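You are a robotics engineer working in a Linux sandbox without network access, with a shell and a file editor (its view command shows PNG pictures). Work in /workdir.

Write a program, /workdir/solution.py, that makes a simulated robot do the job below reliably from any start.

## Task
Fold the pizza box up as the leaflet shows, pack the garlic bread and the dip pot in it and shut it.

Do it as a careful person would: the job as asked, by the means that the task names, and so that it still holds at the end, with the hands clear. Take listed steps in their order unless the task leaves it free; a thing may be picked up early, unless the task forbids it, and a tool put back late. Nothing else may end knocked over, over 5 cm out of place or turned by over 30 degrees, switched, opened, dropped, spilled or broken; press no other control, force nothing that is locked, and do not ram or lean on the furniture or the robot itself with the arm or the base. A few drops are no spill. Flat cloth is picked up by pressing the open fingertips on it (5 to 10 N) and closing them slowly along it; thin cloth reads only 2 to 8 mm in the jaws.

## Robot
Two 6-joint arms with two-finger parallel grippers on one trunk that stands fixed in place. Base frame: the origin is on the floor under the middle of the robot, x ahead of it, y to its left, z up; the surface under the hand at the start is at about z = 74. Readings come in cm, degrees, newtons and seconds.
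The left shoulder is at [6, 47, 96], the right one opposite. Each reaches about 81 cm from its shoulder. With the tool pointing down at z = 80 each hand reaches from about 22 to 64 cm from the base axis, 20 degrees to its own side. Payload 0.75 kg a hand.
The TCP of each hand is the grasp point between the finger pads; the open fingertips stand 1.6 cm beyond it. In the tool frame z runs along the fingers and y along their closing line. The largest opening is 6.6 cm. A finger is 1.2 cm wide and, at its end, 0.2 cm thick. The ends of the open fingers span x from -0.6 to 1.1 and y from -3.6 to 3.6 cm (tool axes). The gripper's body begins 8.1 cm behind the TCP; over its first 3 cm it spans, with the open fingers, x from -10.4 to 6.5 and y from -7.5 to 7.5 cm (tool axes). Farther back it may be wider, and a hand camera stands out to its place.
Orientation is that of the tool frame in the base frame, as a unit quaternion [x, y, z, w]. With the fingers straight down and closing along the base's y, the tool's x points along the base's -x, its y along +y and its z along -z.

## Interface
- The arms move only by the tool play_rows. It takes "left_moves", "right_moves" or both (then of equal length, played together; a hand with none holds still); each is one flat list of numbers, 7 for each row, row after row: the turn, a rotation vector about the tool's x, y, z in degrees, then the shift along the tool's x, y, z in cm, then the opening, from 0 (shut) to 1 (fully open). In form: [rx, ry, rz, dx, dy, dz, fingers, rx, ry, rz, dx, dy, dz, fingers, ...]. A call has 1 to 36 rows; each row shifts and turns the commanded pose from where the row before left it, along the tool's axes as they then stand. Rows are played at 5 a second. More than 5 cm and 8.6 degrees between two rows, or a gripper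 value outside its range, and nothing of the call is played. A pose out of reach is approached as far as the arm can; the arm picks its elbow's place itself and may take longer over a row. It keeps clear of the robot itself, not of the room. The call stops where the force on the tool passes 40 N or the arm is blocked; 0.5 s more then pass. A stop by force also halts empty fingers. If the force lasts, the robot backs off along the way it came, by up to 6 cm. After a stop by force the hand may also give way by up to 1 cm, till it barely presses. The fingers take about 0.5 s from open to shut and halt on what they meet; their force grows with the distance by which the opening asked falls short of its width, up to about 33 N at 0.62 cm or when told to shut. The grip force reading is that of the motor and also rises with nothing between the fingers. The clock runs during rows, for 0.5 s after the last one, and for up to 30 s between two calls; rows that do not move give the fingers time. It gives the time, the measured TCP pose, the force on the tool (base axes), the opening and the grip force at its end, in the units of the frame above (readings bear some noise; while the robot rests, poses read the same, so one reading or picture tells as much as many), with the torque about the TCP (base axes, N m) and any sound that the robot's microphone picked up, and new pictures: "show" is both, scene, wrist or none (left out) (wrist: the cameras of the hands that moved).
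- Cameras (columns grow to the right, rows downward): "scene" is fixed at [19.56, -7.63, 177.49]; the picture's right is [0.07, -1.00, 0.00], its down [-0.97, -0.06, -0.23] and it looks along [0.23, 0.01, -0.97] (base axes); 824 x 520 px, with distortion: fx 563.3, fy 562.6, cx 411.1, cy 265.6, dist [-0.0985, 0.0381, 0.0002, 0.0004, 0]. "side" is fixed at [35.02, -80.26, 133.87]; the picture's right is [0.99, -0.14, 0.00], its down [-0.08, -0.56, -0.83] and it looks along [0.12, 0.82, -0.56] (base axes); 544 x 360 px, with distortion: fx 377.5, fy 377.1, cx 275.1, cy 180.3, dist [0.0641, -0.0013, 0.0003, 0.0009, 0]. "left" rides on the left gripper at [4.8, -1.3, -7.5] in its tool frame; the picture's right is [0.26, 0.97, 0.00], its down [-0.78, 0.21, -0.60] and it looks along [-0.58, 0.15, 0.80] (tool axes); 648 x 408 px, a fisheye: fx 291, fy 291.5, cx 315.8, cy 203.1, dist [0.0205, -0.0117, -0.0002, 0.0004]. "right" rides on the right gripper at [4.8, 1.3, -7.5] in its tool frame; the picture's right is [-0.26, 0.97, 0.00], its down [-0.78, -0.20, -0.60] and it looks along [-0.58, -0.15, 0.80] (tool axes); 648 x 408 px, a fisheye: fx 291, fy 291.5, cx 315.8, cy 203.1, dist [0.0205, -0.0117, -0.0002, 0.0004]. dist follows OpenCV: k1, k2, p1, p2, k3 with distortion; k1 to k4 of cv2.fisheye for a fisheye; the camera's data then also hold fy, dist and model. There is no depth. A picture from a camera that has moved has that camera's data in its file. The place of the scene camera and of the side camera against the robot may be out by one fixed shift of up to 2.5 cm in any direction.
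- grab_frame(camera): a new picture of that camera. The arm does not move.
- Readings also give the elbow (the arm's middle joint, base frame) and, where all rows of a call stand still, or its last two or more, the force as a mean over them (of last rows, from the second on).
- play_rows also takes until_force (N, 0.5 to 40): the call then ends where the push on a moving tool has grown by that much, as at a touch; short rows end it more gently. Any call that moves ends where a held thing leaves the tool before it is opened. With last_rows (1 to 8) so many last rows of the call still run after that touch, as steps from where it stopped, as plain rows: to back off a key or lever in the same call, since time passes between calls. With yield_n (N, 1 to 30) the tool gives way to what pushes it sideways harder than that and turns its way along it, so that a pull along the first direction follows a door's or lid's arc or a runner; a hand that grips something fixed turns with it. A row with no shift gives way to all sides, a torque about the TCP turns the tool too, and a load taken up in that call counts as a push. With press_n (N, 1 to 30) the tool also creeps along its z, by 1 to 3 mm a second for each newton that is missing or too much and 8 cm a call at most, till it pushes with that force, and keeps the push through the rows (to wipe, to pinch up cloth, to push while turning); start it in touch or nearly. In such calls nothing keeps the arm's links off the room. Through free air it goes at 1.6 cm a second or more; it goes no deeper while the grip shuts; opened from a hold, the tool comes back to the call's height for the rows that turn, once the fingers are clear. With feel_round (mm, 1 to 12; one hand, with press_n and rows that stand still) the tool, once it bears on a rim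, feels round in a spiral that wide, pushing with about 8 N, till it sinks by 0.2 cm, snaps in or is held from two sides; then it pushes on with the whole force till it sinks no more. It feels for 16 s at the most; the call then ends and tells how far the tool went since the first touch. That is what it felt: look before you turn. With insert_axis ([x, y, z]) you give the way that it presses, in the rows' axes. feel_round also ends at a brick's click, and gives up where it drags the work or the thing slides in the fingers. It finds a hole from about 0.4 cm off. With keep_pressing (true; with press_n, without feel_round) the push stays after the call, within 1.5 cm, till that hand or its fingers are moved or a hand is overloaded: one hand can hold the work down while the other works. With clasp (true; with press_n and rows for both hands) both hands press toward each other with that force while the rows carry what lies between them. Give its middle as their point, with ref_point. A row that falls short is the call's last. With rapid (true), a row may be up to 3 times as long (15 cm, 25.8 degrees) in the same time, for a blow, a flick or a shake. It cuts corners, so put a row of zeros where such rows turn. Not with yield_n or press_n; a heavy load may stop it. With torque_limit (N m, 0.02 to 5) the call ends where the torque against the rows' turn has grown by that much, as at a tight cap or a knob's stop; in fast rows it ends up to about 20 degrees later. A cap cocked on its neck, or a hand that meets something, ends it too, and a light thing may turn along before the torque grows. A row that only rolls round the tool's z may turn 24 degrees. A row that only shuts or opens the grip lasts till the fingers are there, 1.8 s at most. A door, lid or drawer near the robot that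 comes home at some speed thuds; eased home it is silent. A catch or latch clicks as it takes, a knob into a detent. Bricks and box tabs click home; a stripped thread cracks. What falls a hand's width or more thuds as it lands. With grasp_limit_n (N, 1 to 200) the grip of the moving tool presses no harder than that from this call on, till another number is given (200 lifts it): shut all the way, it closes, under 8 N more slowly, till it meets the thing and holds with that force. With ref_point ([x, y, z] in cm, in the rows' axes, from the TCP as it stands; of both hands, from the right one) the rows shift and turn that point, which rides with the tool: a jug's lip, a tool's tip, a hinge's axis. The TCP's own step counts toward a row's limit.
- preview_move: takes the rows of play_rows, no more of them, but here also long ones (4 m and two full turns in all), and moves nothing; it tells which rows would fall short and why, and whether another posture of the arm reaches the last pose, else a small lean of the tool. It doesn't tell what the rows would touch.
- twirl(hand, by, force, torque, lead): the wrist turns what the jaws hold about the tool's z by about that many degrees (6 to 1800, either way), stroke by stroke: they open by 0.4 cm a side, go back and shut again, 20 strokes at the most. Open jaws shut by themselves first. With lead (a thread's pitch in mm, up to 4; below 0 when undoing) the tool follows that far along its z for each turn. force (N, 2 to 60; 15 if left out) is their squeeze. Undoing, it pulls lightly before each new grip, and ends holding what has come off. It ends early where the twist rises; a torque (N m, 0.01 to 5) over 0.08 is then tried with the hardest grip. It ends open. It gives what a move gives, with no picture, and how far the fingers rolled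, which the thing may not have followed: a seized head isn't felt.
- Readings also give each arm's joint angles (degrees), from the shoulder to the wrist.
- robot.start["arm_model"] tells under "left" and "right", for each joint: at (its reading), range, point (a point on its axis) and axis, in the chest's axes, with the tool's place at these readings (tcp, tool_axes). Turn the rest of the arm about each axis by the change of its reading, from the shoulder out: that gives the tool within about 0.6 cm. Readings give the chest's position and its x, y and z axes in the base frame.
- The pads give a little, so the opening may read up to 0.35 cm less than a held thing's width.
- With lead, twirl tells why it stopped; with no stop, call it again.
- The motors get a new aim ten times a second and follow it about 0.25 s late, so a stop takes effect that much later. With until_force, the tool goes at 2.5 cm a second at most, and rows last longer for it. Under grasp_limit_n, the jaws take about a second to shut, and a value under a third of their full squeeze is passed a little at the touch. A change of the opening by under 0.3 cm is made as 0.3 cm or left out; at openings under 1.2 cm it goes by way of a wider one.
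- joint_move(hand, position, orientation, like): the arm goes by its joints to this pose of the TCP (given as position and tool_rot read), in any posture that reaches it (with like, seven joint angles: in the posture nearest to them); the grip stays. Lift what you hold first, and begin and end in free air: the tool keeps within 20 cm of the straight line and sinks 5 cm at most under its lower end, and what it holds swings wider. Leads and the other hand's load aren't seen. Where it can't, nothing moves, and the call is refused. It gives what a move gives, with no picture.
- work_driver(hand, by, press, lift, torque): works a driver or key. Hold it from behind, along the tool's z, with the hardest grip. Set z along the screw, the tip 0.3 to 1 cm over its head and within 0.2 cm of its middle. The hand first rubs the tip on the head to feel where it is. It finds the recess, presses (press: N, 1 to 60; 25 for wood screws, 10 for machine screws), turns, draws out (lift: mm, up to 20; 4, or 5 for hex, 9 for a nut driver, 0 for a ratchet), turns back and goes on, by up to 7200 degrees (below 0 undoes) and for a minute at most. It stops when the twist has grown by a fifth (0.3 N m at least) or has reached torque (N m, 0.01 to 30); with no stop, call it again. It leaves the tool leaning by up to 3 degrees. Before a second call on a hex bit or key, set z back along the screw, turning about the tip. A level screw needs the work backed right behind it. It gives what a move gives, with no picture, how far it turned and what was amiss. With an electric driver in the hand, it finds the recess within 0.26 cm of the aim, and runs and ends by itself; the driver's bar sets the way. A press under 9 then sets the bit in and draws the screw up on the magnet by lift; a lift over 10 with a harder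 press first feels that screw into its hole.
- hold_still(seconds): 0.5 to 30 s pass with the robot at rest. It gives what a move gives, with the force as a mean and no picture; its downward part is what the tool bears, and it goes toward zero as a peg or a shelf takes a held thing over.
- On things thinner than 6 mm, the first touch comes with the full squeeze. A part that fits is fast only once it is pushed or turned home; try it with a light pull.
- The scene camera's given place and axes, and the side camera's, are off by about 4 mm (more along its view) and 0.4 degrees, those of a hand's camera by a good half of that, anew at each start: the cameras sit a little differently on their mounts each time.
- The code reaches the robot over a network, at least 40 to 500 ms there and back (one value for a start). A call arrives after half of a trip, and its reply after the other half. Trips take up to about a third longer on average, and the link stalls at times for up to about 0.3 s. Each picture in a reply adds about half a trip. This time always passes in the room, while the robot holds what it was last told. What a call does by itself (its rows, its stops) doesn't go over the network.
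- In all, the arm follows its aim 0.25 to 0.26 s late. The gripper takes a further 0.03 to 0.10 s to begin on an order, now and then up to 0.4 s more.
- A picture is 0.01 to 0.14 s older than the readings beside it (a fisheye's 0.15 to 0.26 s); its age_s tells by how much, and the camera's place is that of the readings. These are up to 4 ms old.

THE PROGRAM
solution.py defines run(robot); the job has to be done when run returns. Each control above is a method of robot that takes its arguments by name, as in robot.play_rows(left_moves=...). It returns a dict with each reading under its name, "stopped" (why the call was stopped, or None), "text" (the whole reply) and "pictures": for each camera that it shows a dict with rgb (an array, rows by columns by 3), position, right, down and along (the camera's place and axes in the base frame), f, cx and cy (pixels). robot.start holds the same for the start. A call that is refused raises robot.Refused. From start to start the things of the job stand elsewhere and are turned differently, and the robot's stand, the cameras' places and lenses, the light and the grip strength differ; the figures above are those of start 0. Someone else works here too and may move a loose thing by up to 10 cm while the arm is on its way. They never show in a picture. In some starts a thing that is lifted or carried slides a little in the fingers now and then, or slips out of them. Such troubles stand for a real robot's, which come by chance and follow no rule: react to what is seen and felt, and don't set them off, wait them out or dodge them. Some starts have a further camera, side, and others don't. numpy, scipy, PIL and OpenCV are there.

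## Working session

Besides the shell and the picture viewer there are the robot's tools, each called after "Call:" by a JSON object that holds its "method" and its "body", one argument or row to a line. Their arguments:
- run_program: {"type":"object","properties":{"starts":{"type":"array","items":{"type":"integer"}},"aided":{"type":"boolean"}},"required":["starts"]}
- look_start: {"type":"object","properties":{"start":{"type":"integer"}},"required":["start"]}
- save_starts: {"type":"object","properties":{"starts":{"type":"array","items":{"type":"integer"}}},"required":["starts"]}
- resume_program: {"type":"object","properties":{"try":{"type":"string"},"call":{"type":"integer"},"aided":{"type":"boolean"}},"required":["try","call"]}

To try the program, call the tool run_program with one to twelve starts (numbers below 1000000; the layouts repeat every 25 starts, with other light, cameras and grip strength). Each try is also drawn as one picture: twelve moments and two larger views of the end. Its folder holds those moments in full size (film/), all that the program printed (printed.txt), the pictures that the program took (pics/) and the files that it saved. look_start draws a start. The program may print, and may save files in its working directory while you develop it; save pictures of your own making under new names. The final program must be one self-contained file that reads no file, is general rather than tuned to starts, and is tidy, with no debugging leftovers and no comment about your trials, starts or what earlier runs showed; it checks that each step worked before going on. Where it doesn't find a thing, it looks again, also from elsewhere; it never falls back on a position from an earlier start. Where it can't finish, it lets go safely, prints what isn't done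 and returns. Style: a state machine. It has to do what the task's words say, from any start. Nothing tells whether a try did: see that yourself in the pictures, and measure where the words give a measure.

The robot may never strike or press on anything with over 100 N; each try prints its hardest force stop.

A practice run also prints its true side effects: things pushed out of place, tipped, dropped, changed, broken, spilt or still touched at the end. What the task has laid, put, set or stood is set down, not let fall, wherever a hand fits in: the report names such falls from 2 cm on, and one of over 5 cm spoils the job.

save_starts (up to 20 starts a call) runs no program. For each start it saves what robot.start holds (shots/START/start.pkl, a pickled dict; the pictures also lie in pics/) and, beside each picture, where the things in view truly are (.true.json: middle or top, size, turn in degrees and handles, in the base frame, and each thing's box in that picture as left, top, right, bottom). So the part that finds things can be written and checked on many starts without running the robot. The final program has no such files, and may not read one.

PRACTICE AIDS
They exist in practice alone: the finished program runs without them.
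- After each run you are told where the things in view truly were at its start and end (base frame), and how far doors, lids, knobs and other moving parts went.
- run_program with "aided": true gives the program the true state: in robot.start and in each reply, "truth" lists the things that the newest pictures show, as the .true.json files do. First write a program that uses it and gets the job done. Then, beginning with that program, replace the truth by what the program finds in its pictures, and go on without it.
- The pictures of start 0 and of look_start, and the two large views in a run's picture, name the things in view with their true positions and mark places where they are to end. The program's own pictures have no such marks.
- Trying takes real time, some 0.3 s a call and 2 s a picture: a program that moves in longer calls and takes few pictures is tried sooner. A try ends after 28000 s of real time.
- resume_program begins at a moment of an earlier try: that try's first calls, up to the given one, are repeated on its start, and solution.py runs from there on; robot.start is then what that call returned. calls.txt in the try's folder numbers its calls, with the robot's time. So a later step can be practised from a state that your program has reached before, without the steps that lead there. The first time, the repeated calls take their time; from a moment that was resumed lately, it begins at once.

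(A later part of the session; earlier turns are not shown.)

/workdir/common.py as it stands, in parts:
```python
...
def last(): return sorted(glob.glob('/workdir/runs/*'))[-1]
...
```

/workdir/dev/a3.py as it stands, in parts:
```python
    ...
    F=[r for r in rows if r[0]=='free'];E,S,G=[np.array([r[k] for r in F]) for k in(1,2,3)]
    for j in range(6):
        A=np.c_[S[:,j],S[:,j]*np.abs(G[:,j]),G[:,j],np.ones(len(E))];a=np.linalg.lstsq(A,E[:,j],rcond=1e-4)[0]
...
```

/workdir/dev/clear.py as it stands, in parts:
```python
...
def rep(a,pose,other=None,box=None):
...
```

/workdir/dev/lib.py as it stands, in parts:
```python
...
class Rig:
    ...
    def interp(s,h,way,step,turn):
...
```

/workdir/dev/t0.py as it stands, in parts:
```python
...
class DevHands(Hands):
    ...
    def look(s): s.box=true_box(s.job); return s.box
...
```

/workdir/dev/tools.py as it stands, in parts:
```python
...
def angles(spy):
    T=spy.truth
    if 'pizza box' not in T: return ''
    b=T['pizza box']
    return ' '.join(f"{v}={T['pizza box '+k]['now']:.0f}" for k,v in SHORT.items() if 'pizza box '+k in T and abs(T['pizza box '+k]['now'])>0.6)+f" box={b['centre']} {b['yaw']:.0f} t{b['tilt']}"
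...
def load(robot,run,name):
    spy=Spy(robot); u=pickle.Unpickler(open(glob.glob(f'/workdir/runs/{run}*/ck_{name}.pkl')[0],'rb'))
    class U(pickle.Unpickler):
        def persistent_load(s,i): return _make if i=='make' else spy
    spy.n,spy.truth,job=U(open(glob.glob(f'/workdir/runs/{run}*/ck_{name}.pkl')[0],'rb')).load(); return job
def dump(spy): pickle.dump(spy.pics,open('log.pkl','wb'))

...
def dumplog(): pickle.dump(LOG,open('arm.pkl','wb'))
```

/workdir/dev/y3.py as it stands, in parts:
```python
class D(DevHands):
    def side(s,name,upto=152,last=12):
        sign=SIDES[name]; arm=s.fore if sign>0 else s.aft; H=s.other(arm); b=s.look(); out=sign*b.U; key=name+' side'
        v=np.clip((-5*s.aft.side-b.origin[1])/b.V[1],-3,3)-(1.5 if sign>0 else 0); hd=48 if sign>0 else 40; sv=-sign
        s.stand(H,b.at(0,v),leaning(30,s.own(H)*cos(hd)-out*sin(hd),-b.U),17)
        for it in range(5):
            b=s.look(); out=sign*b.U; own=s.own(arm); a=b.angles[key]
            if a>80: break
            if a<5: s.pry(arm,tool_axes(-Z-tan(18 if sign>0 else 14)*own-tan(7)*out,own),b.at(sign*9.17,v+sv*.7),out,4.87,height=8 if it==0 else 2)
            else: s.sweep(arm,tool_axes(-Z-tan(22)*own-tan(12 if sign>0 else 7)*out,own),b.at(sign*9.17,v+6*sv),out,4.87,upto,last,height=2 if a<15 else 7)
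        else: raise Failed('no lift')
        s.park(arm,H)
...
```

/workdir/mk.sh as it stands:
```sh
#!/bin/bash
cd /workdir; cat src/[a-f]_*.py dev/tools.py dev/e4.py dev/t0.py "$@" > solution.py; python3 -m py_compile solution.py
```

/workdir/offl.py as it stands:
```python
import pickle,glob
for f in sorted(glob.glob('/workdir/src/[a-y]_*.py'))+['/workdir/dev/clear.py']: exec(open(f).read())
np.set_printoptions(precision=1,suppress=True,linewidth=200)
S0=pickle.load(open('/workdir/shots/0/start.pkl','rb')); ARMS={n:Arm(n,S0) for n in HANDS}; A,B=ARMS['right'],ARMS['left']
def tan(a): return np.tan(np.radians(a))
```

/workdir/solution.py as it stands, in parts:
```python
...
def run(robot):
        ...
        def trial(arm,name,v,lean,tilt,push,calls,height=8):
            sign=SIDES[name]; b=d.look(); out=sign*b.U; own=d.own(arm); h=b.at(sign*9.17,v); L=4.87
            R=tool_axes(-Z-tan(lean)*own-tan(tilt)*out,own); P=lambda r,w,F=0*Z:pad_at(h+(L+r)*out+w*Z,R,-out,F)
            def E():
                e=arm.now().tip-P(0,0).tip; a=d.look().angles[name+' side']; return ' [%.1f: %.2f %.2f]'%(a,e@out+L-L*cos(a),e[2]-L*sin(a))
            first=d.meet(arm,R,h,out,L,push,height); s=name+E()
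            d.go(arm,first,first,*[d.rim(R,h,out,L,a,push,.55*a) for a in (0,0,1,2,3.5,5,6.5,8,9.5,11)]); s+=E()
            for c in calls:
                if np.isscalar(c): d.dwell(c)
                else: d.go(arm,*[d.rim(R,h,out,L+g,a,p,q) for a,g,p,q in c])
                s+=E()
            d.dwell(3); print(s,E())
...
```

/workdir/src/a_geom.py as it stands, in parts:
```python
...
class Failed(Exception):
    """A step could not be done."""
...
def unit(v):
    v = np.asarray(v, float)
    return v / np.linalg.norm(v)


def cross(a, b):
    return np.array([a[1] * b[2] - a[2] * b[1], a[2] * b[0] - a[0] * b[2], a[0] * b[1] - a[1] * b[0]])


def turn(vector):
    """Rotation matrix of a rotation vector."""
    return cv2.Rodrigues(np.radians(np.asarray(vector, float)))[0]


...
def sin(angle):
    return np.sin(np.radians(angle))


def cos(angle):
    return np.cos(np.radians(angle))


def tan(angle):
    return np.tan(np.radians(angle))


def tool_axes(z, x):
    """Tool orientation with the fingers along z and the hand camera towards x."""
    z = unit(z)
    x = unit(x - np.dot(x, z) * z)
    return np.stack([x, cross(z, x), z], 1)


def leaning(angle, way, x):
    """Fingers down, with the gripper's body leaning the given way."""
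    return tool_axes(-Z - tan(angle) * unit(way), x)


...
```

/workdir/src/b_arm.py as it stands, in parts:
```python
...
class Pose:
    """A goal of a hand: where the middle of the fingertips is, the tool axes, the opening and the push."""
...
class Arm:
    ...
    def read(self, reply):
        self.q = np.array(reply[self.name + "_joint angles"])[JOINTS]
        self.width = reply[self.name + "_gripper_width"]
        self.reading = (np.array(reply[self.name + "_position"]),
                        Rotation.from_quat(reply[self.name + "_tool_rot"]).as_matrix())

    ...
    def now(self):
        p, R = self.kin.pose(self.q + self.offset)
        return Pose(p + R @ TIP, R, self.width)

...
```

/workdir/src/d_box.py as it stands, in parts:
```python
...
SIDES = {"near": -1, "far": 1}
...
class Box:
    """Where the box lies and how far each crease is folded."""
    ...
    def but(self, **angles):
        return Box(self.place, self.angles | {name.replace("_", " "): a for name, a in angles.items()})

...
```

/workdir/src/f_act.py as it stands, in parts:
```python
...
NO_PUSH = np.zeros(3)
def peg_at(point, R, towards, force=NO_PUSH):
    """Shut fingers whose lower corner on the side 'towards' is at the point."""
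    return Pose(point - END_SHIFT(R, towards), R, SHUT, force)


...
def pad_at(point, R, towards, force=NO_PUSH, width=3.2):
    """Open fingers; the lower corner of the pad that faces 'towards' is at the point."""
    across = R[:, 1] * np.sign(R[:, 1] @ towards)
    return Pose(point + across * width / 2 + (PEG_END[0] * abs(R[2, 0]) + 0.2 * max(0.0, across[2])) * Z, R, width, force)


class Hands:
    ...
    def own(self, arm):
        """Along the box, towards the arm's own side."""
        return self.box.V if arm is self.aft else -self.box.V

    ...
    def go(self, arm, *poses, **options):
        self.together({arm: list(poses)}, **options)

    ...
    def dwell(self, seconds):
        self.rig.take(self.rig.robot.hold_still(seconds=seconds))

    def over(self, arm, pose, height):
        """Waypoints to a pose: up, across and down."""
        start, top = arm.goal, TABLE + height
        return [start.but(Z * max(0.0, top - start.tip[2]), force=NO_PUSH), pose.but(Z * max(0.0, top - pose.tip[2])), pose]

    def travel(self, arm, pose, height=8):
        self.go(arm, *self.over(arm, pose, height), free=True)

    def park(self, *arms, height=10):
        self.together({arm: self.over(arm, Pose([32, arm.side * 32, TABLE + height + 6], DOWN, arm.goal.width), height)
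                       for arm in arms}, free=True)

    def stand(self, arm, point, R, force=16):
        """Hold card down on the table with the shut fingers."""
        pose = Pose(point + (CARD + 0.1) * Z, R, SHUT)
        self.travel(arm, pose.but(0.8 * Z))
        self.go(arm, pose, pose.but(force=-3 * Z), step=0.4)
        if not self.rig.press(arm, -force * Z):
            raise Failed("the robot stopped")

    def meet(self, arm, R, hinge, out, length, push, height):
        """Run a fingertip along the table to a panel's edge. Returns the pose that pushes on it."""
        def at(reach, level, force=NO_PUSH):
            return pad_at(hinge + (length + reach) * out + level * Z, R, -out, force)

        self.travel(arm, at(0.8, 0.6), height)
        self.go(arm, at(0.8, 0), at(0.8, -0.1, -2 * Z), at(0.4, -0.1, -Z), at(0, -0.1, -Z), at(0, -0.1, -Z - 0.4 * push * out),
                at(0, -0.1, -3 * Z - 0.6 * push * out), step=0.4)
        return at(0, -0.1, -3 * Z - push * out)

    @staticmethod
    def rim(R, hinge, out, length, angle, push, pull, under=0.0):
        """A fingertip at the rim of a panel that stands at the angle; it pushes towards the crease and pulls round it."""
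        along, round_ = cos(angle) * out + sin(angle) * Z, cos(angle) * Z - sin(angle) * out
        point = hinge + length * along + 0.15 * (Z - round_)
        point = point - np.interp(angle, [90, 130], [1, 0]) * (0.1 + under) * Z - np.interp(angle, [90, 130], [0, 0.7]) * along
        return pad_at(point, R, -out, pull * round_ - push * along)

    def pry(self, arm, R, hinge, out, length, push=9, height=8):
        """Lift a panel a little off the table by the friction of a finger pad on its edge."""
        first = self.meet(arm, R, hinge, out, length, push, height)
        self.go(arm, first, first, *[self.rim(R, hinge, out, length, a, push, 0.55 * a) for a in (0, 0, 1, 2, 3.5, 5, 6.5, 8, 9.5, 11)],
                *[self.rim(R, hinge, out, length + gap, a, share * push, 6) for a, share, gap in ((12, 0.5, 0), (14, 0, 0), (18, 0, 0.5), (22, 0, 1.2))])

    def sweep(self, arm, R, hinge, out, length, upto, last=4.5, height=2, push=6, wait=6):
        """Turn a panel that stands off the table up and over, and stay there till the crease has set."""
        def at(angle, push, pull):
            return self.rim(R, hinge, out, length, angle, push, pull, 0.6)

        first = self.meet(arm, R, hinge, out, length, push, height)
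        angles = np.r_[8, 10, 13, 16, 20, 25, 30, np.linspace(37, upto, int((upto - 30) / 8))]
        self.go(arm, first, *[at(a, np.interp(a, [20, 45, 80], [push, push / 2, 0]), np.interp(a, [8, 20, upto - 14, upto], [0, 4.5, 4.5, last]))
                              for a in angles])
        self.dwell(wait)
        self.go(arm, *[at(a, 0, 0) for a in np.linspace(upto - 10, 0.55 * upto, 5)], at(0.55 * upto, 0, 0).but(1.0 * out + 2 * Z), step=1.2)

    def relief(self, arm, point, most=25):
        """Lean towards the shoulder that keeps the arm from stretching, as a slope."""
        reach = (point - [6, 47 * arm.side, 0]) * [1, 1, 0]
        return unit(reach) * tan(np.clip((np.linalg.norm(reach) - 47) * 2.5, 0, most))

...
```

Call:
{"method": "resume_program", "body": {
  "try": "064_start1",
  "call": 28,
  "aided": true
}}

```text
start 1: the program ran to its end; ended at 68 s after 15 calls; force stops 0; side effects: pizza box is still touched; picture: runs/068_start1/film.png
truly, at the start (base frame, cm): pizza box middle [38.6, -1.4, 74.1], turned 7.0 degrees; garlic bread middle [56.6, 39.3, 75.2], turned 115.0 degrees; pizza box inside top [38.5, -1.2, 74.3], turned 7.0 degrees; dip pot middle [41.4, -38.5, 75.1], turned 73.0 degrees; pizza box back wall middle [37.0, 10.6, 74.1], turned to -0.0 degrees (shut 90.0, open 0.0); pizza box left back ear middle [25.5, 9.0, 74.1], turned to 0.0 degrees (shut 90.0, open 0.0); pizza box lid middle [35.5, 22.1, 74.1], turned to 0.0 degrees (shut 90.0, open 0.0); pizza box left lid wing middle [24.9, 21.1, 74.1], turned to 0.0 degrees (shut 90.0, open 0.0); pizza box right back ear middle [48.5, 12.1, 74.1], turned to 0.0 degrees (shut 90.0, open 0.0); pizza box left side middle [27.0, -2.9, 74.1],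 turned to 0.0 degrees (shut 90.0, open 0.0); pizza box left front ear middle [28.7, -15.1, 74.1], turned to -0.0 degrees (shut 90.0, open 0.0); pizza box right lid wing middle [46.0, 23.8, 74.1], turned to 0.0 degrees (shut 90.0, open 0.0); pizza box front wall middle [40.1, -13.4, 74.1], turned to -0.0 degrees (shut 90.0, open 0.0); pizza box wall top middle [40.5, -16.2, 74.1], turned to -0.0 degrees (shut 90.0, open 0.0); pizza box inner wall middle [40.9, -18.9, 74.1], turned to 0.0 degrees (shut 90.0, open 0.0); pizza box right side middle [50.1, 0.1, 74.1], turned to 0.0 degrees (shut 90.0, open 0.0)
truly, at the end (base frame, cm): pizza box middle [39.4, -7.9, 74.1], turned -18.0 degrees; garlic bread middle [56.6, 39.3, 75.2], turned 115.0 degrees; pizza box inside top [39.4, -7.7, 74.3], turned -18.0 degrees; dip pot middle [41.4, -38.5, 75.1], turned 73.0 degrees; pizza box right side middle [50.4, -11.4, 74.1], turned to 0.0 degrees (shut 90.0, open 0.0); pizza box back wall middle [43.1, 3.7, 74.1], turned to 0.0 degrees (shut 90.0, open 0.0); pizza box right back ear middle [54.1, 0.1, 74.2], turned to 0.0 degrees (shut 90.0, open 0.0); pizza box left side middle [28.3, -4.3, 74.2], turned to 0.0 degrees (shut 90.0, open 0.0); pizza box left back ear middle [32.0, 7.2, 74.2], turned to 0.0 degrees (shut 90.0, open 0.0); pizza box right front ear middle [46.7, -23.0, 74.2], turned to 0.0 degrees (shut 90.0, open 0.0); pizza box front wall middle [35.7, -19.4, 74.2], turned to 0.0 degrees (shut 90.0, open 0.0); pizza box wall top middle [34.8, -22.1, 74.2], turned to -0.0 degrees (shut 90.0, open 0.0); pizza box left front ear middle [24.6, -16.0, 74.2], turned to 0.0 degrees (shut 90.0, open 0.0); leaflet middle [73.7, -5.4, 87.3], turned -82.0 degrees;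 pizza box lid middle [46.6, 14.8, 74.1], turned to -0.0 degrees (shut 90.0, open 0.0); pizza box inner wall middle [34.0, -24.7, 74.2], turned to -0.0 degrees (shut 90.0, open 0.0)
truly, parts that move: pizza box back wall turns from 90 (shut) to 0 (open) degrees: -0 at the start, -0 to -0 on the way, 0 at the end; pizza box left back ear turns from 90 (shut) to 0 (open) degrees: 0 at the start, 0 to 0 on the way, 0 at the end; pizza box lid turns from 90 (shut) to 0 (open) degrees: 0 at the start, 0 to 0 on the way, -0 at the end; pizza box left lid wing turns from 90 (shut) to 0 (open) degrees: 0 at the start, 0 to 0.1 on the way, 0.1 at the end; pizza box right back ear turns from 90 (shut) to 0 (open) degrees: 0 at the start, 0 to 0 on the way, 0 at the end; pizza box left side turns from 90 (shut) to 0 (open) degrees: 0 at the start, 0 to 0 on the way, 0 at the end; pizza box left front ear turns from 90 (shut) to 0 (open) degrees: -0 at the start, -0 to -0 on the way, 0 at the end; pizza box right lid wing turns from 90 (shut) to 0 (open) degrees: 0 at the start, 0 to 0 on the way, 0 at the end
32 dwelt fs=9 @39.7,-8.2,-18
38 dwelt fs=0 @39.7,-8.2,-18
far [-0.0: 0.01 0.06] [8.9: -0.14 0.07] [9.4: -0.14 0.07] [9.5: -0.09 0.02] [-0.0: -0.31 1.19] [-0.0: 0.07 1.56] [-0.0: 0.36 1.43] [-0.0: 0.93 1.56]  [0.0: 0.99 1.61]
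43 dwelt  @39.7,-8.3,-18
far [0.0: -0.01 0.03] [10.0: -0.17 0.06] [-0.0: 0.89 1.84]  [0.0: 0.93 1.79]
```

```bash
cd /workdir
for r in 063 064 065 057; do echo == $r; cut -c1-260 runs/${r}*/printed.txt | head -20; done
```

```text
== 063
31 pry r[-2.5  0.8 -0.6] F28 d55p60 w4.0  @39.7,-8.2,-18
32 pry r[-0.2 -0.5 -0.6] F28 d56p63 w4.0  @39.7,-8.2,-18
35 pry r[-2.4  0.7 -0.6] F28 d55p59 w4.0  @39.7,-8.2,-18
36 pry r[-0.  -0.3 -0.5] F28 d56p63 w4.0  @39.7,-8.2,-18
39 pry r[-2.6  0.7 -0.7] F27 d55p60 w4.0  @39.7,-8.2,-18
40 pry r[ 0.1 -0.2 -0.2] F28 d56p63 w4.0  @39.7,-8.2,-18
43 pry r[-2.6  0.7 -0.5] F22 d55p59 w4.0  @39.7,-8.2,-18
44 pry r[-0.1 -0.2 -0.1] F29 d56p63 w4.0  @39.7,-8.2,-18
FAILED no lift
 @39.7,-8.2,-18
== 064
CKPT held 28
lean18 tilt7 push11 press3: down(0.75 -0.01) met(-0.07 0.02) push(-0.07 0.05)c-0.00 (-0.17 0.06)c0.01 (-0.17 0.21)c0.08 (-0.23 0.20)c0.17 d56p58
lean18 tilt7 push11 press8: down(0.67 -0.06) met(0.21 0.03) push(0.18 0.08)c0.08 (-0.14 0.16)c0.17 (-0.17 0.20)c0.22 (-0.16 0.35)c0.31 d56p59
lean18 tilt7 push7 press5: down(0.80 -0.05) met(0.16 0.00) push(0.17 0.01)c0.04 (-0.10 0.07)c0.04 (-0.13 0.07)c0.05 (-0.15 0.46)c0.45 d55p58
lean18 tilt3 push9 press5: down(0.94 0.01) met(-0.03 0.09) push(-0.10 0.05)c-0.00 (-0.23 0.11)c0.03 (-0.25 0.14)c0.09 (-0.26 0.38)c0.32 d55p52
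lean18 tilt15 push9 press5: down(1.00 -0.01) met(-0.12 0.07) push(-0.08 0.09)c0.08 (-0.14 0.19)c0.20 (-0.14 0.19)c0.22 (-0.20 0.31)c0.26 d58p70
lean8 tilt7 push9 press5: down(0.91 -0.07) met(-0.05 0.07) push(-0.08 0.08)c0.03 (-0.21 0.04)c0.03 (-0.19 0.15)c0.08 (-0.27 0.46)c0.40 d58p74
lean8 tilt3 push9 press5: down(0.91 0.04) met(-0.05 0.08) push(-0.07 0.08)c-0.00 (-0.15 0.04)c0.00 (-0.13 0.39)c0.25 (-0.18 0.38)c0.36 d57p68
== 065
far [0.0: 0.19 0.02] [0.0: 0.10 0.05] [4.3: -0.16 0.13] [7.6: -0.18 0.05] [12.7: -0.21 0.07] [0.1: -3.08 1.38] [0.1: -3.32 2.09]  [0.1: 1.51 2.51]
near [-0.0: -0.12 -0.11] [0.0: -0.38 -0.08] [0.0: -2.40 3.13]  [0.0: 1.07 3.19]
== 057
stand F30 d52 p61
 x 25 0 push 14 rows 3 e0 [-0.11 -0.1  -0.06] moved [2.94 0.51 2.96] card 0.07 F11 d45 p33
 x 25 0 push 14 rows 1 e0 [-0.17 -0.11 -0.05] moved [0.47 0.04 1.09] card 1.10 F20 d46 p36
 x 25 0 push 10 rows 3 e0 [-0.25 -0.11 -0.12] moved [ 0.13 -0.08  1.07] card 1.05 F19 d46 p38
 x 25 0 push 10 rows 1 e0 [-0.19  0.11 -0.09] moved [ 0.18 -0.09  1.19] card 1.16 F17 d46 p38
 x 25 0 push 7 rows 1 e0 [-0.21  0.08 -0.12] moved [ 0.15 -0.03  1.07] card 1.06 F17 d46 p37
 x 25 0 push 18 rows 1 e0 [-0.13  0.02 -0.04] moved [0.76 0.07 1.17] card 1.23 F21 d46 p36
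 x 25 12 push 14 rows 3 e0 [-0.14 -0.27 -0.06] moved [2.83 0.84 2.89] card 0.25 F9 d44 p21
 x 25 12 push 10 rows 3 e0 [-0.17 -0.02 -0.1 ] moved [2.26 0.39 2.74] card 0.25 F11 d44 p22
 x 25 12 push 10 rows 1 e0 [-0.23 -0.15 -0.14] moved [2.4  0.41 2.88] card 0.25 F8 d44 p22
 x 10 12 push 14 rows 3 e0 [-0.21  0.1  -0.08] moved [2.72 0.46 2.84] card 0.24 F10 d47 p34
 x 10 12 push 10 rows 3 e0 [-0.21 -0.2  -0.06] moved [2.34 0.67 2.88] card 0.25 F10 d47 p34
 o 20 8 push 14 rows 3 e0 [ 0.09  0.14 -0.1 ] moved [ 0.19 -0.03  1.18] card 1.43 F21 d48 p34
 o 20 8 push 10 rows 3 e0 [ 0.07  0.2  -0.09] moved [ 0.23 -0.03  1.36] card 1.61 F16 d48 p34
 o 20 8 push 10 rows 1 e0 [ 0.11  0.21 -0.02] moved [ 0.32 -0.07  1.53] card 1.90 F15 d47 p34
 o 20 8 push 7 rows 1 e0 [ 0.08  0.08 -0.07] moved [0.28 0.01 1.47] card 1.87 F16 d48 p35
```

```bash
cd /workdir && cat > dev/y2.py <<'E'
def run(robot):
    job=load(robot,'064','held'); d=DevHands(job); spy=d.spy; d.quiet=True; A,B=d.fore,d.aft
    try:
        def trial(arm,name,v,lean,tilt,lim,calls,height=8):
            sign=SIDES[name]; b=d.look(); out=sign*b.U; own=d.own(arm); h=b.at(sign*9.17,v); L=4.87; W=4.0; push=2*lim
            R=tool_axes(-Z-tan(lean)*own-tan(tilt)*out,own)
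            def P(a,w,F=0*Z,dz=0): return pad_at(h+L*(cos(a)*out+sin(a)*Z)+dz*Z,R,-out,F,W).but(width=w)
            def E():
                e=arm.now().tip-P(0,0).tip; b2=d.look(); a=b2.angles[name+' side']; e=e-(b2.origin-b.origin)
                return ' [%.1f: %.2f %.2f w%.2f g%.1f F%.0f]'%(a,e@out+L-L*cos(a)+(arm.width-W)/2,e[2]-L*sin(a),arm.width,spy.last[arm.name+'_gripper_force'],np.linalg.norm(spy.last[arm.name+'_contact_force']))
            d.go(arm,*d.over(arm,P(0,5.5,dz=.6),height),free=True,grasp_limit_n=lim)
            d.go(arm,P(0,5.5),P(0,5.5,-2*Z,-.1),step=.3); s=name+E()
            d.go(arm,*[P(0,0,-2*Z-push*t*out,-.1) for t in (0,0,.3,.6,1,1,1,1)]); s+=E()
            for c in calls:
                d.go(arm,*[P(a,0,-push*(cos(a)*out+sin(a)*Z)+min(5,a*.4)*(cos(a)*Z-sin(a)*out),-.1) for a in c]); s+=E()
                if arm.width<1.5: break
            d.go(arm,*[arm.goal.but(width=6,force=0*Z)]*3); print(s,E())
            return d.look().angles[name+' side']>4
        calls=[[0,0,1,2,3.5,5,6.5,8],[9.5,11,12.5,14],[16,18,20],[23,26,29],[32,35,38]]
        for lim in (4,5.5,7):
            if trial(A,'far',2.3,18,7,lim,calls,8 if lim==4 else 2): break
        d.park(A,B); b=d.look(); d.stand(A,b.at(0,3),leaning(30,d.own(A)*cos(40)+b.U*sin(40),-b.U),17)
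        for lim in (4,5.5,7):
            if trial(B,'near',3.7,14,7,lim,calls,8 if lim==4 else 2): break
    except Failed as e: print('FAILED',e)
    dumplog(); dump(spy)
E
./mk.sh dev/y2.py
```

```text
(no output)
```

Call:
{"method": "resume_program", "body": {
  "try": "064_start1",
  "call": 28,
  "aided": true
}}

```text
start 1: the program ran to its end; ended at 92 s after 22 calls; force stops 1, the hardest at 40 N; side effects: pizza box is still touched; picture: runs/069_start1/film.png
truly, at the start (base frame, cm): pizza box middle [38.6, -1.4, 74.1], turned 7.0 degrees; garlic bread middle [56.6, 39.3, 75.2], turned 115.0 degrees; pizza box inside top [38.5, -1.2, 74.3], turned 7.0 degrees; dip pot middle [41.4, -38.5, 75.1], turned 73.0 degrees; pizza box back wall middle [37.0, 10.6, 74.1], turned to -0.0 degrees (shut 90.0, open 0.0); pizza box left back ear middle [25.5, 9.0, 74.1], turned to 0.0 degrees (shut 90.0, open 0.0); pizza box lid middle [35.5, 22.1, 74.1], turned to 0.0 degrees (shut 90.0, open 0.0); pizza box left lid wing middle [24.9, 21.1, 74.1], turned to 0.0 degrees (shut 90.0, open 0.0); pizza box right back ear middle [48.5, 12.1, 74.1], turned to 0.0 degrees (shut 90.0, open 0.0); pizza box left side middle [27.0, -2.9, 74.1], turned to 0.0 degrees (shut 90.0, open 0.0); pizza box left front ear middle [28.7, -15.1, 74.1], turned to -0.0 degrees (shut 90.0, open 0.0); pizza box right lid wing middle [46.0, 23.8, 74.1], turned to 0.0 degrees (shut 90.0, open 0.0); pizza box front wall middle [40.1, -13.4, 74.1], turned to -0.0 degrees (shut 90.0, open 0.0); pizza box wall top middle [40.5, -16.2, 74.1], turned to -0.0 degrees (shut 90.0, open 0.0); pizza box inner wall middle [40.9, -18.9, 74.1], turned to 0.0 degrees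 (shut 90.0, open 0.0); pizza box right side middle [50.1, 0.1, 74.1], turned to 0.0 degrees (shut 90.0, open 0.0)
truly, at the end (base frame, cm): pizza box middle [38.4, -7.7, 74.1], turned -19.0 degrees; garlic bread middle [56.6, 39.3, 75.2], turned 115.0 degrees; pizza box inside top [38.5, -7.5, 74.3], turned -19.0 degrees; dip pot middle [41.4, -38.5, 75.1], turned 73.0 degrees; pizza box right side middle [49.5, -11.4, 74.2], turned to 0.9 degrees (shut 90.0, open 0.0); pizza box back wall middle [42.3, 3.8, 74.2], turned to 0.0 degrees (shut 90.0, open 0.0); pizza box right back ear middle [53.3, 0.1, 74.2], turned to 0.1 degrees (shut 90.0, open 0.0); pizza box left side middle [27.4, -4.0, 74.2], turned to 0.0 degrees (shut 90.0, open 0.0); pizza box right front ear middle [45.5, -23.0, 74.2], turned to 0.0 degrees (shut 90.0, open 0.0); pizza box left back ear middle [31.3, 7.5, 74.2], turned to 0.1 degrees (shut 90.0, open 0.0); pizza box front wall middle [34.6, -19.2, 74.2], turned to 0.1 degrees (shut 90.0, open 0.0); pizza box wall top middle [33.7, -21.8, 74.2], turned to -0.0 degrees (shut 90.0, open 0.0); pizza box left front ear middle [23.5, -15.6, 74.2], turned to 0.0 degrees (shut 90.0, open 0.0); pizza box lid middle [46.0, 14.8, 74.2], turned to -0.0 degrees (shut 90.0, open 0.0); pizza box inner wall middle [32.8, -24.4, 74.2], turned to -0.0 degrees (shut 90.0, open 0.0); pizza box right lid wing middle [56.2, 11.7, 74.2], turned to 0.0 degrees (shut 90.0, open 0.0)
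truly, parts that move: pizza box back wall turns from 90 (shut) to 0 (open) degrees: -0 at the start, -0 to -0 on the way, 0 at the end; pizza box left back ear turns from 90 (shut) to 0 (open) degrees: 0 at the start, 0 to 0.1 on the way, 0.1 at the end; pizza box lid turns from 90 (shut) to 0 (open) degrees: 0 at the start, 0 to 0 on the way, -0 at the end; pizza box left lid wing turns from 90 (shut) to 0 (open) degrees: 0 at the start, 0 to 0.1 on the way, 0.1 at the end; pizza box right back ear turns from 90 (shut) to 0 (open) degrees: 0 at the start, 0 to 0.1 on the way, 0.1 at the end; pizza box left side turns from 90 (shut) to 0 (open) degrees: 0 at the start, 0 to 0 on the way, 0 at the end; pizza box left front ear turns from 90 (shut) to 0 (open) degrees: -0 at the start, -0 to -0 on the way, 0 at the end; pizza box right lid wing turns from 90 (shut) to 0 (open) degrees: 0 at the start, 0 to 0 on the way, 0 at the end
far [0.0: 0.42 0.11 w5.36 g0.1 F17] [0.0: -0.02 -0.04 w2.96 g5.6 F14] [4.7: -0.09 -0.06 w3.20 g5.0 F31] [11.1: -0.05 0.04 w3.44 g5.4 F31] [13.4: 0.02 0.05 w3.80 g5.0 F33] [-0.0: -4.13 1.56 w1.44 g0.1 F26]  [-0.0: 0.53 1.65 w6.04 g0.1 F21]
far [0.0: 0.95 0.09 w5.36 g0.0 F17] [-0.0: -0.05 -0.11 w2.40 g6.7 F27] [6.6: 0.02 -0.01 w2.64 g6.6 F37] [11.5: 0.02 -0.09 w2.80 g7.6 F23] [13.9: -0.01 -0.05 w2.92 g6.8 F37] [0.2: -4.93 1.13 w0.72 g0.0 F30]  [0.2: 0.74 1.95 w6.00 g0.1 F9]
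   TEXT 50 stops so far: 1, the hardest at 40 N
   TEXT 50 stopped in row 3 (right hand): the force on the tool passed its limit at 40 N (the readings are from after the stop); the commanded pose is now the measured one
stopped: stopped in row 3 (right hand): the force on the tool passed its limit at 40 N (the readings are from after the stop); the commanded pose is now the measured one
FAILED the robot stopped
```

```bash
cd /workdir && grep -l "moved" dev/x1*.py; tail -32 runs/057*/solution.py 2>/dev/null | cut -c1-260 || true; ls runs/057*; sed -n 20,40p runs/057*/printed.txt | cut -c1-200
```

```text
dev/x17.py
        s.travel(A,peg_at(h-(L+1.5)*V+.2*Z,R,V),2)
        s.go(A,*[s.arc(R,h,-V,L,a) for a in np.r_[15:91:7.5,np.linspace(98,upto,7)]],step=1); s.dwell(); s.st('hook',A)
        s.go(A,*[s.arc(R,h,-V,L,a,F=0) for a in np.linspace(upto-10,65,6)],step=1.2); s.st('free',A)
        R=tool_axes(-Z+tan(26)*V,-f.U)
        for i in range(4):
            s.look(); h=s.f.at(0,-9.65); s.pry(A,R,h,-V,5.05,height=2); s.st('rel',A)
            if s.ang('fw')>7: break
def run(robot):
    job=load(robot,'040','far'); d=Dev3(job); A,B=d.A,d.B; spy=d.spy; d.keys=['Ls']
    try:
        d.look(); f=d.f; N=-f.U
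        d.stand(A,-1,1.5,27,d.own(A)*cos(58)-N*sin(58),force=18); first=True
        def trial(tag,kind,lean,tilt,push,rows,pull=6,top=12,dz=-.1):
            nonlocal first
            d.look(); f=d.f; N=-f.U; h=f.at(-9.17,3.5); L=4.87; z=-Z-tan(lean)*f.V-tan(tilt)*N
            R=tool_axes(z,-f.U if kind=='x' else f.V)
            if kind=='o': P=lambda r,w,F=0*Z:finger(h+r*N+w*Z,R,3.5,N,F)
            else: P=lambda r,w,F=0*Z:peg_at(h+r*N+w*Z,R,-N,F)
            d.travel(B,P(L+.8,.6),8 if first else 1); first=False
            d.go(B,P(L+.8,0),P(L+.8,dz,-2*Z),P(L+.4,dz,-Z),P(L,dz,-Z),P(L,dz,-Z-4*N),P(L,dz,-4*Z-6*N),step=.4); e0=d.err(B); t0=B.now().tip
            way=[P(L,dz,-4*Z-push*N)]*2
            for a in np.linspace(0,top,rows+1):
                rad=cos(a)*N+sin(a)*Z; way.append(P(L*cos(a),L*sin(a)+dz,-push*rad+pull*min(1,a/10)*(cos(a)*Z-sin(a)*N)))
            d.go(B,*way); mv=(B.now().tip-t0)@f.B
            print(tag,kind,lean,tilt,'push',push,'rows',rows,'e0',e0,'moved',mv,'card %.2f'%(L*sin(d.ang('Ls'))),d.F(B),info(B))
            d.go(B,P(L+1.5,1.5),step=1.5)
        for push,rows in ((14,3),(14,1),(10,3),(10,1),(7,1),(18,1)): trial('',  'x',25,0,push,rows)
        for push,rows in ((14,3),(10,3),(10,1)): trial('','x',25,12,push,rows)
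        for push,rows in ((14,3),(10,3)): trial('','x',10,12,push,rows)
        for push,rows in ((14,3),(10,3),(10,1),(7,1)): trial('','o',20,8,push,rows)
    except Failed as e: print('FAILED',e,angles(spy))
    dumplog(); dump(spy)
arm.pkl
calls.txt
film
film.png
log.pkl
printed.txt
solution.py
```

```bash
cd /workdir && python3 - <<'E'
s=open('dev/y2.py').read()
s=s.replace("""                d.go(arm,*[P(a,0,-push""","""                if np.isscalar(c): d.dwell(c)
                else: d.go(arm,*[P(a,0,-push""")
a=s.index('        calls=[['); b=s.index('    except Failed')
s=s[:a]+'''        one=[[0,0,1,2,3.5,5,6.5,8,9.5,11,12.5,14,16,18],4,6]
        two=[[0,0,2,4,6,8,11,14,17,20],[23,26,29,32,35,38]]
        for k,c in enumerate((one,one,two)): trial(A,'far',2.3,18,7,4,c,8 if k==0 else 2)
        d.park(A,B); b=d.look(); d.stand(A,b.at(0,3),leaning(30,d.own(A)*cos(40)+b.U*sin(40),-b.U),17)
        for k,c in enumerate((one,two)): trial(B,'near',3.7,14,7,4,c,8 if k==0 else 2)
'''+s[b:]
open('dev/y2.py','w').write(s)
E
./mk.sh dev/y2.py
```

```text
(no output)
```

Call:
{"method": "resume_program", "body": {
  "try": "064_start1",
  "call": 28,
  "aided": true
}}

```text
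start 1: the program ran to its end; ended at 143 s after 33 calls; force stops 0; side effects: pizza box is still touched; picture: runs/070_start1/film.png
truly, at the start (base frame, cm): pizza box middle [38.6, -1.4, 74.1], turned 7.0 degrees; garlic bread middle [56.6, 39.3, 75.2], turned 115.0 degrees; pizza box inside top [38.5, -1.2, 74.3], turned 7.0 degrees; dip pot middle [41.4, -38.5, 75.1], turned 73.0 degrees; pizza box back wall middle [37.0, 10.6, 74.1], turned to -0.0 degrees (shut 90.0, open 0.0); pizza box left back ear middle [25.5, 9.0, 74.1], turned to 0.0 degrees (shut 90.0, open 0.0); pizza box lid middle [35.5, 22.1, 74.1], turned to 0.0 degrees (shut 90.0, open 0.0); pizza box left lid wing middle [24.9, 21.1, 74.1], turned to 0.0 degrees (shut 90.0, open 0.0); pizza box right back ear middle [48.5, 12.1, 74.1], turned to 0.0 degrees (shut 90.0, open 0.0); pizza box left side middle [27.0, -2.9, 74.1], turned to 0.0 degrees (shut 90.0, open 0.0); pizza box left front ear middle [28.7, -15.1, 74.1], turned to -0.0 degrees (shut 90.0, open 0.0); pizza box right lid wing middle [46.0, 23.8, 74.1], turned to 0.0 degrees (shut 90.0, open 0.0); pizza box front wall middle [40.1, -13.4, 74.1], turned to -0.0 degrees (shut 90.0, open 0.0); pizza box wall top middle [40.5, -16.2, 74.1], turned to -0.0 degrees (shut 90.0, open 0.0); pizza box inner wall middle [40.9, -18.9, 74.1], turned to 0.0 degrees (shut 90.0, open 0.0); pizza box right side middle [50.1, 0.1, 74.1], turned to 0.0 degrees (shut 90.0, open 0.0)
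truly, at the end (base frame, cm): pizza box middle [39.2, -7.4, 74.1], turned -19.0 degrees; garlic bread middle [56.6, 39.3, 75.2], turned 115.0 degrees; pizza box inside top [39.3, -7.2, 74.3], turned -19.0 degrees; dip pot middle [41.4, -38.5, 75.1], turned 73.0 degrees; pizza box left side middle [28.3, -3.6, 74.2], turned to 0.2 degrees (shut 90.0, open 0.0); pizza box left back ear middle [32.2, 7.8, 74.2], turned to 0.0 degrees (shut 90.0, open 0.0); pizza box back wall middle [43.2, 4.1, 74.1], turned to 0.0 degrees (shut 90.0, open 0.0); pizza box right side middle [50.2, -11.2, 74.2], turned to 0.1 degrees (shut 90.0, open 0.0); pizza box front wall middle [35.3, -18.9, 74.2], turned to 0.0 degrees (shut 90.0, open 0.0); pizza box right back ear middle [54.1, 0.3, 74.2], turned to 0.0 degrees (shut 90.0, open 0.0); pizza box left front ear middle [24.3, -15.2, 74.2], turned to 0.0 degrees (shut 90.0, open 0.0); pizza box wall top middle [34.4, -21.5, 74.2], turned to -0.0 degrees (shut 90.0, open 0.0); pizza box right front ear middle [46.2, -22.7, 74.2], turned to 0.0 degrees (shut 90.0, open 0.0); pizza box inner wall middle [33.5, -24.1, 74.2], turned to -0.0 degrees (shut 90.0, open 0.0); pizza box left lid wing middle [37.0, 18.8, 74.2], turned to 0.1 degrees (shut 90.0, open 0.0); pizza box lid middle [46.9, 15.1, 74.1], turned to -0.0 degrees (shut 90.0, open 0.0)
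truly, parts that move: pizza box back wall turns from 90 (shut) to 0 (open) degrees: -0 at the start, -0 to -0 on the way, 0 at the end; pizza box left back ear turns from 90 (shut) to 0 (open) degrees: 0 at the start, 0 to 0 on the way, 0 at the end; pizza box lid turns from 90 (shut) to 0 (open) degrees: 0 at the start, 0 to 0 on the way, -0 at the end; pizza box left lid wing turns from 90 (shut) to 0 (open) degrees: 0 at the start, 0 to 0.1 on the way, 0.1 at the end; pizza box right back ear turns from 90 (shut) to 0 (open) degrees: 0 at the start, 0 to 0 on the way, 0 at the end; pizza box left side turns from 90 (shut) to 0 (open) degrees: 0 at the start, 0 to 1.1 on the way, 0.2 at the end; pizza box left front ear turns from 90 (shut) to 0 (open) degrees: -0 at the start, -0 to -0 on the way, 0 at the end; pizza box right lid wing turns from 90 (shut) to 0 (open) degrees: 0 at the start, 0 to 0 on the way, 0 at the end
33 dwelt fs=13 @39.6,-8.2,-18
34 dwelt fs=0 @39.6,-8.2,-18
far [0.0: 0.40 0.12 w5.36 g0.1 F17] [-0.0: 0.01 -0.03 w2.80 g5.2 F17] [11.5: 0.02 -0.00 w3.28 g5.3 F35]  [0.1: 1.15 1.37 w6.04 g0.1 F16]
far [0.1: 1.03 0.04 w5.32 g0.1 F20] [-0.0: -0.01 -0.09 w2.36 g5.8 F27] [0.0: -3.54 1.41 w1.44 g0.4 F5]  [0.0: 0.92 1.32 w5.96 g0.2 F10]
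far [0.0: 1.11 0.14 w5.64 g0.1 F16] [-0.0: -0.10 -0.15 w2.24 g4.5 F26] [0.1: -3.80 1.25 w1.36 g0.0 F12]  [0.1: 0.76 1.16 w6.04 g0.0 F19]
54 dwelt  @39.3,-7.7,-19
near [0.0: 0.63 -0.08 w5.52 g0.1 F9] [1.1: 0.13 -0.13 w4.24 g4.3 F9] [0.1: -2.75 2.43 w1.92 g0.1 F10]  [0.1: 0.82 1.35 w6.04 g0.1 F4]
near [0.1: 0.30 -0.11 w5.44 g0.1 F10] [0.3: 0.07 -0.19 w3.64 g5.2 F17] [0.2: -2.83 2.53 w1.60 g0.0 F12] [0.2: -4.15 3.35 w0.00 g13.0 F9]  [0.2: 0.17 3.03 w5.96 g0.1 F15]
```

```bash
cd /workdir
cat > o6.py <<'E'
exec(open('offl.py').read())
def two(P1,P2,out,tilt,x):
    y=unit(P1-P2); z=-Z-tan(tilt)*out; z=unit(z-(z@y)*y); xx=cross(y,z); xx=xx*np.sign(xx@x); R=tool_axes(z,xx)
    return Pose((P1+P2)/2+.52*xx*np.sign(xx@out),R,np.linalg.norm(P1-P2)-.2)
for place in ([39.5,-8.1,-18],[36,-9,-20],[37,-10,-28],[40,0,-20]):
  b=Box(place); print(place)
  for name,arm,H,hd in (('far',A,B,48),('near',B,A,40)):
    sign=SIDES[name]; out=sign*b.U; own=b.V*(1 if arm is B else -1)
    for v in (0,3):
      hold=Pose(b.at(0,v,.4),leaning(30,-own*cos(hd)-out*sin(hd),-b.U),.3); e=b.at(sign*14.04,v)
      print(' ',name,v,rep(H,hold),'||',rep(arm,two(e-1.8*own,e+1.8*own+.6*out+.2*Z,out,0,-b.U),hold),'|',rep(arm,two(e-1.8*own+3.2*Z-.4*out,e+1.8*own-out+2.4*Z,out,6,-b.U),hold))
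E
python3 o6.py
```

```text
[39.5, -8.1, -18]
  far 0 d54 fr2 p30 r43 xmin30 || NO IK | d55 fr13 p61 r53 xmin48 gap2.1
  far 3 d52 fr5 p26 r38 xmin31 || NO IK | d58 fr12 p66 r56 xmin49 gap2.1
  near 0 d48 fr41 p47 r23 xmin34 || d55 fr-2 p68 r61 xmin19 gap0.2 | d50 fr8 p46 r34 xmin21 gap1.6
  near 3 d50 fr39 p50 r28 xmin35 || d53 fr-2 p63 r60 xmin20 gap0.2 | d48 fr9 p43 r30 xmin22 gap1.6
[36, -9, -20]
  far 0 d53 fr1 p28 r45 xmin27 || d56 fr-2 p70 r49 xmin43 gap2.8 | d51 fr14 p52 r54 xmin44 gap2.1
  far 3 d51 fr4 p24 r40 xmin28 || d59 fr-2 p78 r50 xmin45 gap2.8 | d54 fr13 p56 r57 xmin45 gap2.1
  near 0 d44 fr46 p41 r20 xmin31 || d55 fr-2 p67 r63 xmin15 gap0.2 | d49 fr8 p44 r35 xmin18 gap1.6
  near 3 d47 fr43 p43 r26 xmin32 || d52 fr-2 p62 r61 xmin16 gap0.2 | d47 fr9 p41 r32 xmin19 gap1.6
[37, -10, -28]
  far 0 d55 fr10 p32 r29 xmin28 || d55 fr-2 p66 r54 xmin44 gap2.8 | d49 fr14 p48 r59 xmin43 gap2.1
  far 3 d53 fr14 p29 r23 xmin30 || d57 fr-2 p73 r55 xmin45 gap2.8 | d52 fr13 p52 r62 xmin44 gap2.1
  near 0 d43 fr49 p37 r23 xmin31 || d54 fr-2 p66 r53 xmin17 gap0.2 | d50 fr11 p46 r23 xmin20 gap1.6
  near 3 d45 fr45 p39 r29 xmin32 || d52 fr-2 p62 r51 xmin18 gap0.2 | d48 fr12 p44 r19 xmin22 gap1.6
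[40, 0, -20]
  far 0 d48 fr15 p19 r23 xmin31 || NO IK | NO IK
  far 3 d46 fr22 p18 r14 xmin32 || NO IK | NO IK
  near 0 d53 fr36 p50 r38 xmin35 || d48 fr-2 p54 r56 xmin19 gap0.2 | d43 fr13 p36 r21 xmin22 gap1.6
  near 3 d56 fr34 p55 r44 xmin36 || d46 fr-2 p51 r53 xmin20 gap0.2 | d41 fr14 p35 r17 xmin23 gap1.6
```

```bash
cd /workdir && python3 - <<'E'
s=open('src/f_act.py').read()
a=s.index('    def meet('); b=s.index('    def relief(')
new='''    def meet(self, arm, R, hinge, out, length, push, height):
        """Run the fingertips along the table to a panel's edge. Returns the pose that pushes on it."""
        def at(reach, level, force=NO_PUSH):
            return peg_at(hinge + (length + reach) * out + level * Z, R, -out, force)

        self.travel(arm, at(0.8, 0.6), height)
        self.go(arm, at(0.8, 0), at(0.8, -0.1, -2 * Z), at(0.4, -0.1, -Z), at(0, -0.1, -Z), at(0, -0.1, -Z - 0.35 * push * out),
                at(0, -0.1, -4 * Z - 0.55 * push * out), step=0.4)
        return at(0, -0.1, -4 * Z - push * out)

    @staticmethod
    def rim(R, hinge, out, length, angle, push, pull):
        """The fingertips at the rim of a panel that stands at the angle; they push towards the crease and pull round it."""
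        along, round_ = cos(angle) * out + sin(angle) * Z, cos(angle) * Z - sin(angle) * out
        point = (hinge + (length - np.interp(angle, [45, 90, 130], [0, 0.9, 0.7])) * along
                 + np.interp(angle, [45, 100], [-0.1, 0.15]) * Z - np.interp(angle, [0, 90], [0, 0.15]) * round_
                 + np.interp(angle, [45, 75, 100], [0, 0.5, 0]) * out)
        return peg_at(point, R, -out, pull * min(1, angle / 12) * round_ - push * np.interp(angle, [20, 45, 90], [1, 0.5, 0]) * along)

    def pry(self, arm, R, hinge, out, length, push=12, pull=8, upto=36, height=8):
        """Lift a panel off the table by the friction of the fingertips on its edge, and let it spring back."""
        first = self.meet(arm, R, hinge, out, length, push, height)
        self.go(arm, first, first, *[self.rim(R, hinge, out, length, a, push, pull * np.interp(a, [20, 36], [1, 0.6]))
                                     for a in (0, 6, 12, 18, 24, 30, upto, upto)])
        self.go(arm, peg_at(hinge + (length + 1.5) * out + (length * sin(upto) + 0.3) * Z, R, -out), step=1.5)

    def sweep(self, arm, R, hinge, out, length, upto, last=4.5, height=2, push=6, wait=6):
        """Turn a panel that stands off the table up and over, and stay there till the crease has set."""
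        def at(angle, push, pull):
            return self.rim(R, hinge, out, length, angle, push, pull)

        first = self.meet(arm, R, hinge, out, length, push, height)
        self.go(arm, first, *[at(a, push, np.interp(a, [upto - 14, upto], [4.5, last])) for a in np.linspace(0, upto, int(upto / 8))])
        self.dwell(wait)
        self.go(arm, *[at(a, 0, 0) for a in np.linspace(upto - 10, 0.55 * upto, 5)], at(0.55 * upto, 0, 0).but(2.5 * out + 0.5 * Z), step=1.2)

'''
s=s[:a]+new+s[b:]
open('src/f_act.py','w').write(s)
s=open('dev/y3.py').read()
a=s.index('            if a<5'); b=s.index("        else: raise Failed('no lift')")
s=s[:a]+'''            if a<6: s.pry(arm,leaning(25,own,-b.U),b.at(sign*9.17,v+sv*.7),out,4.87,(12,9,14,10,12,12)[it],height=8 if it==0 else 2)
            else: s.sweep(arm,turn(cross(Z,out)*(0 if sign<0 else 8))@leaning(25,own,-b.U),b.at(sign*9.17,v+6*sv),out,4.87,upto,last,height=2 if a<15 else 7)
'''+s[b:]
s=s.replace('range(5)','range(6)')
open('dev/y3.py','w').write(s)
E
./mk.sh dev/y3.py
```

```text
(no output)
```

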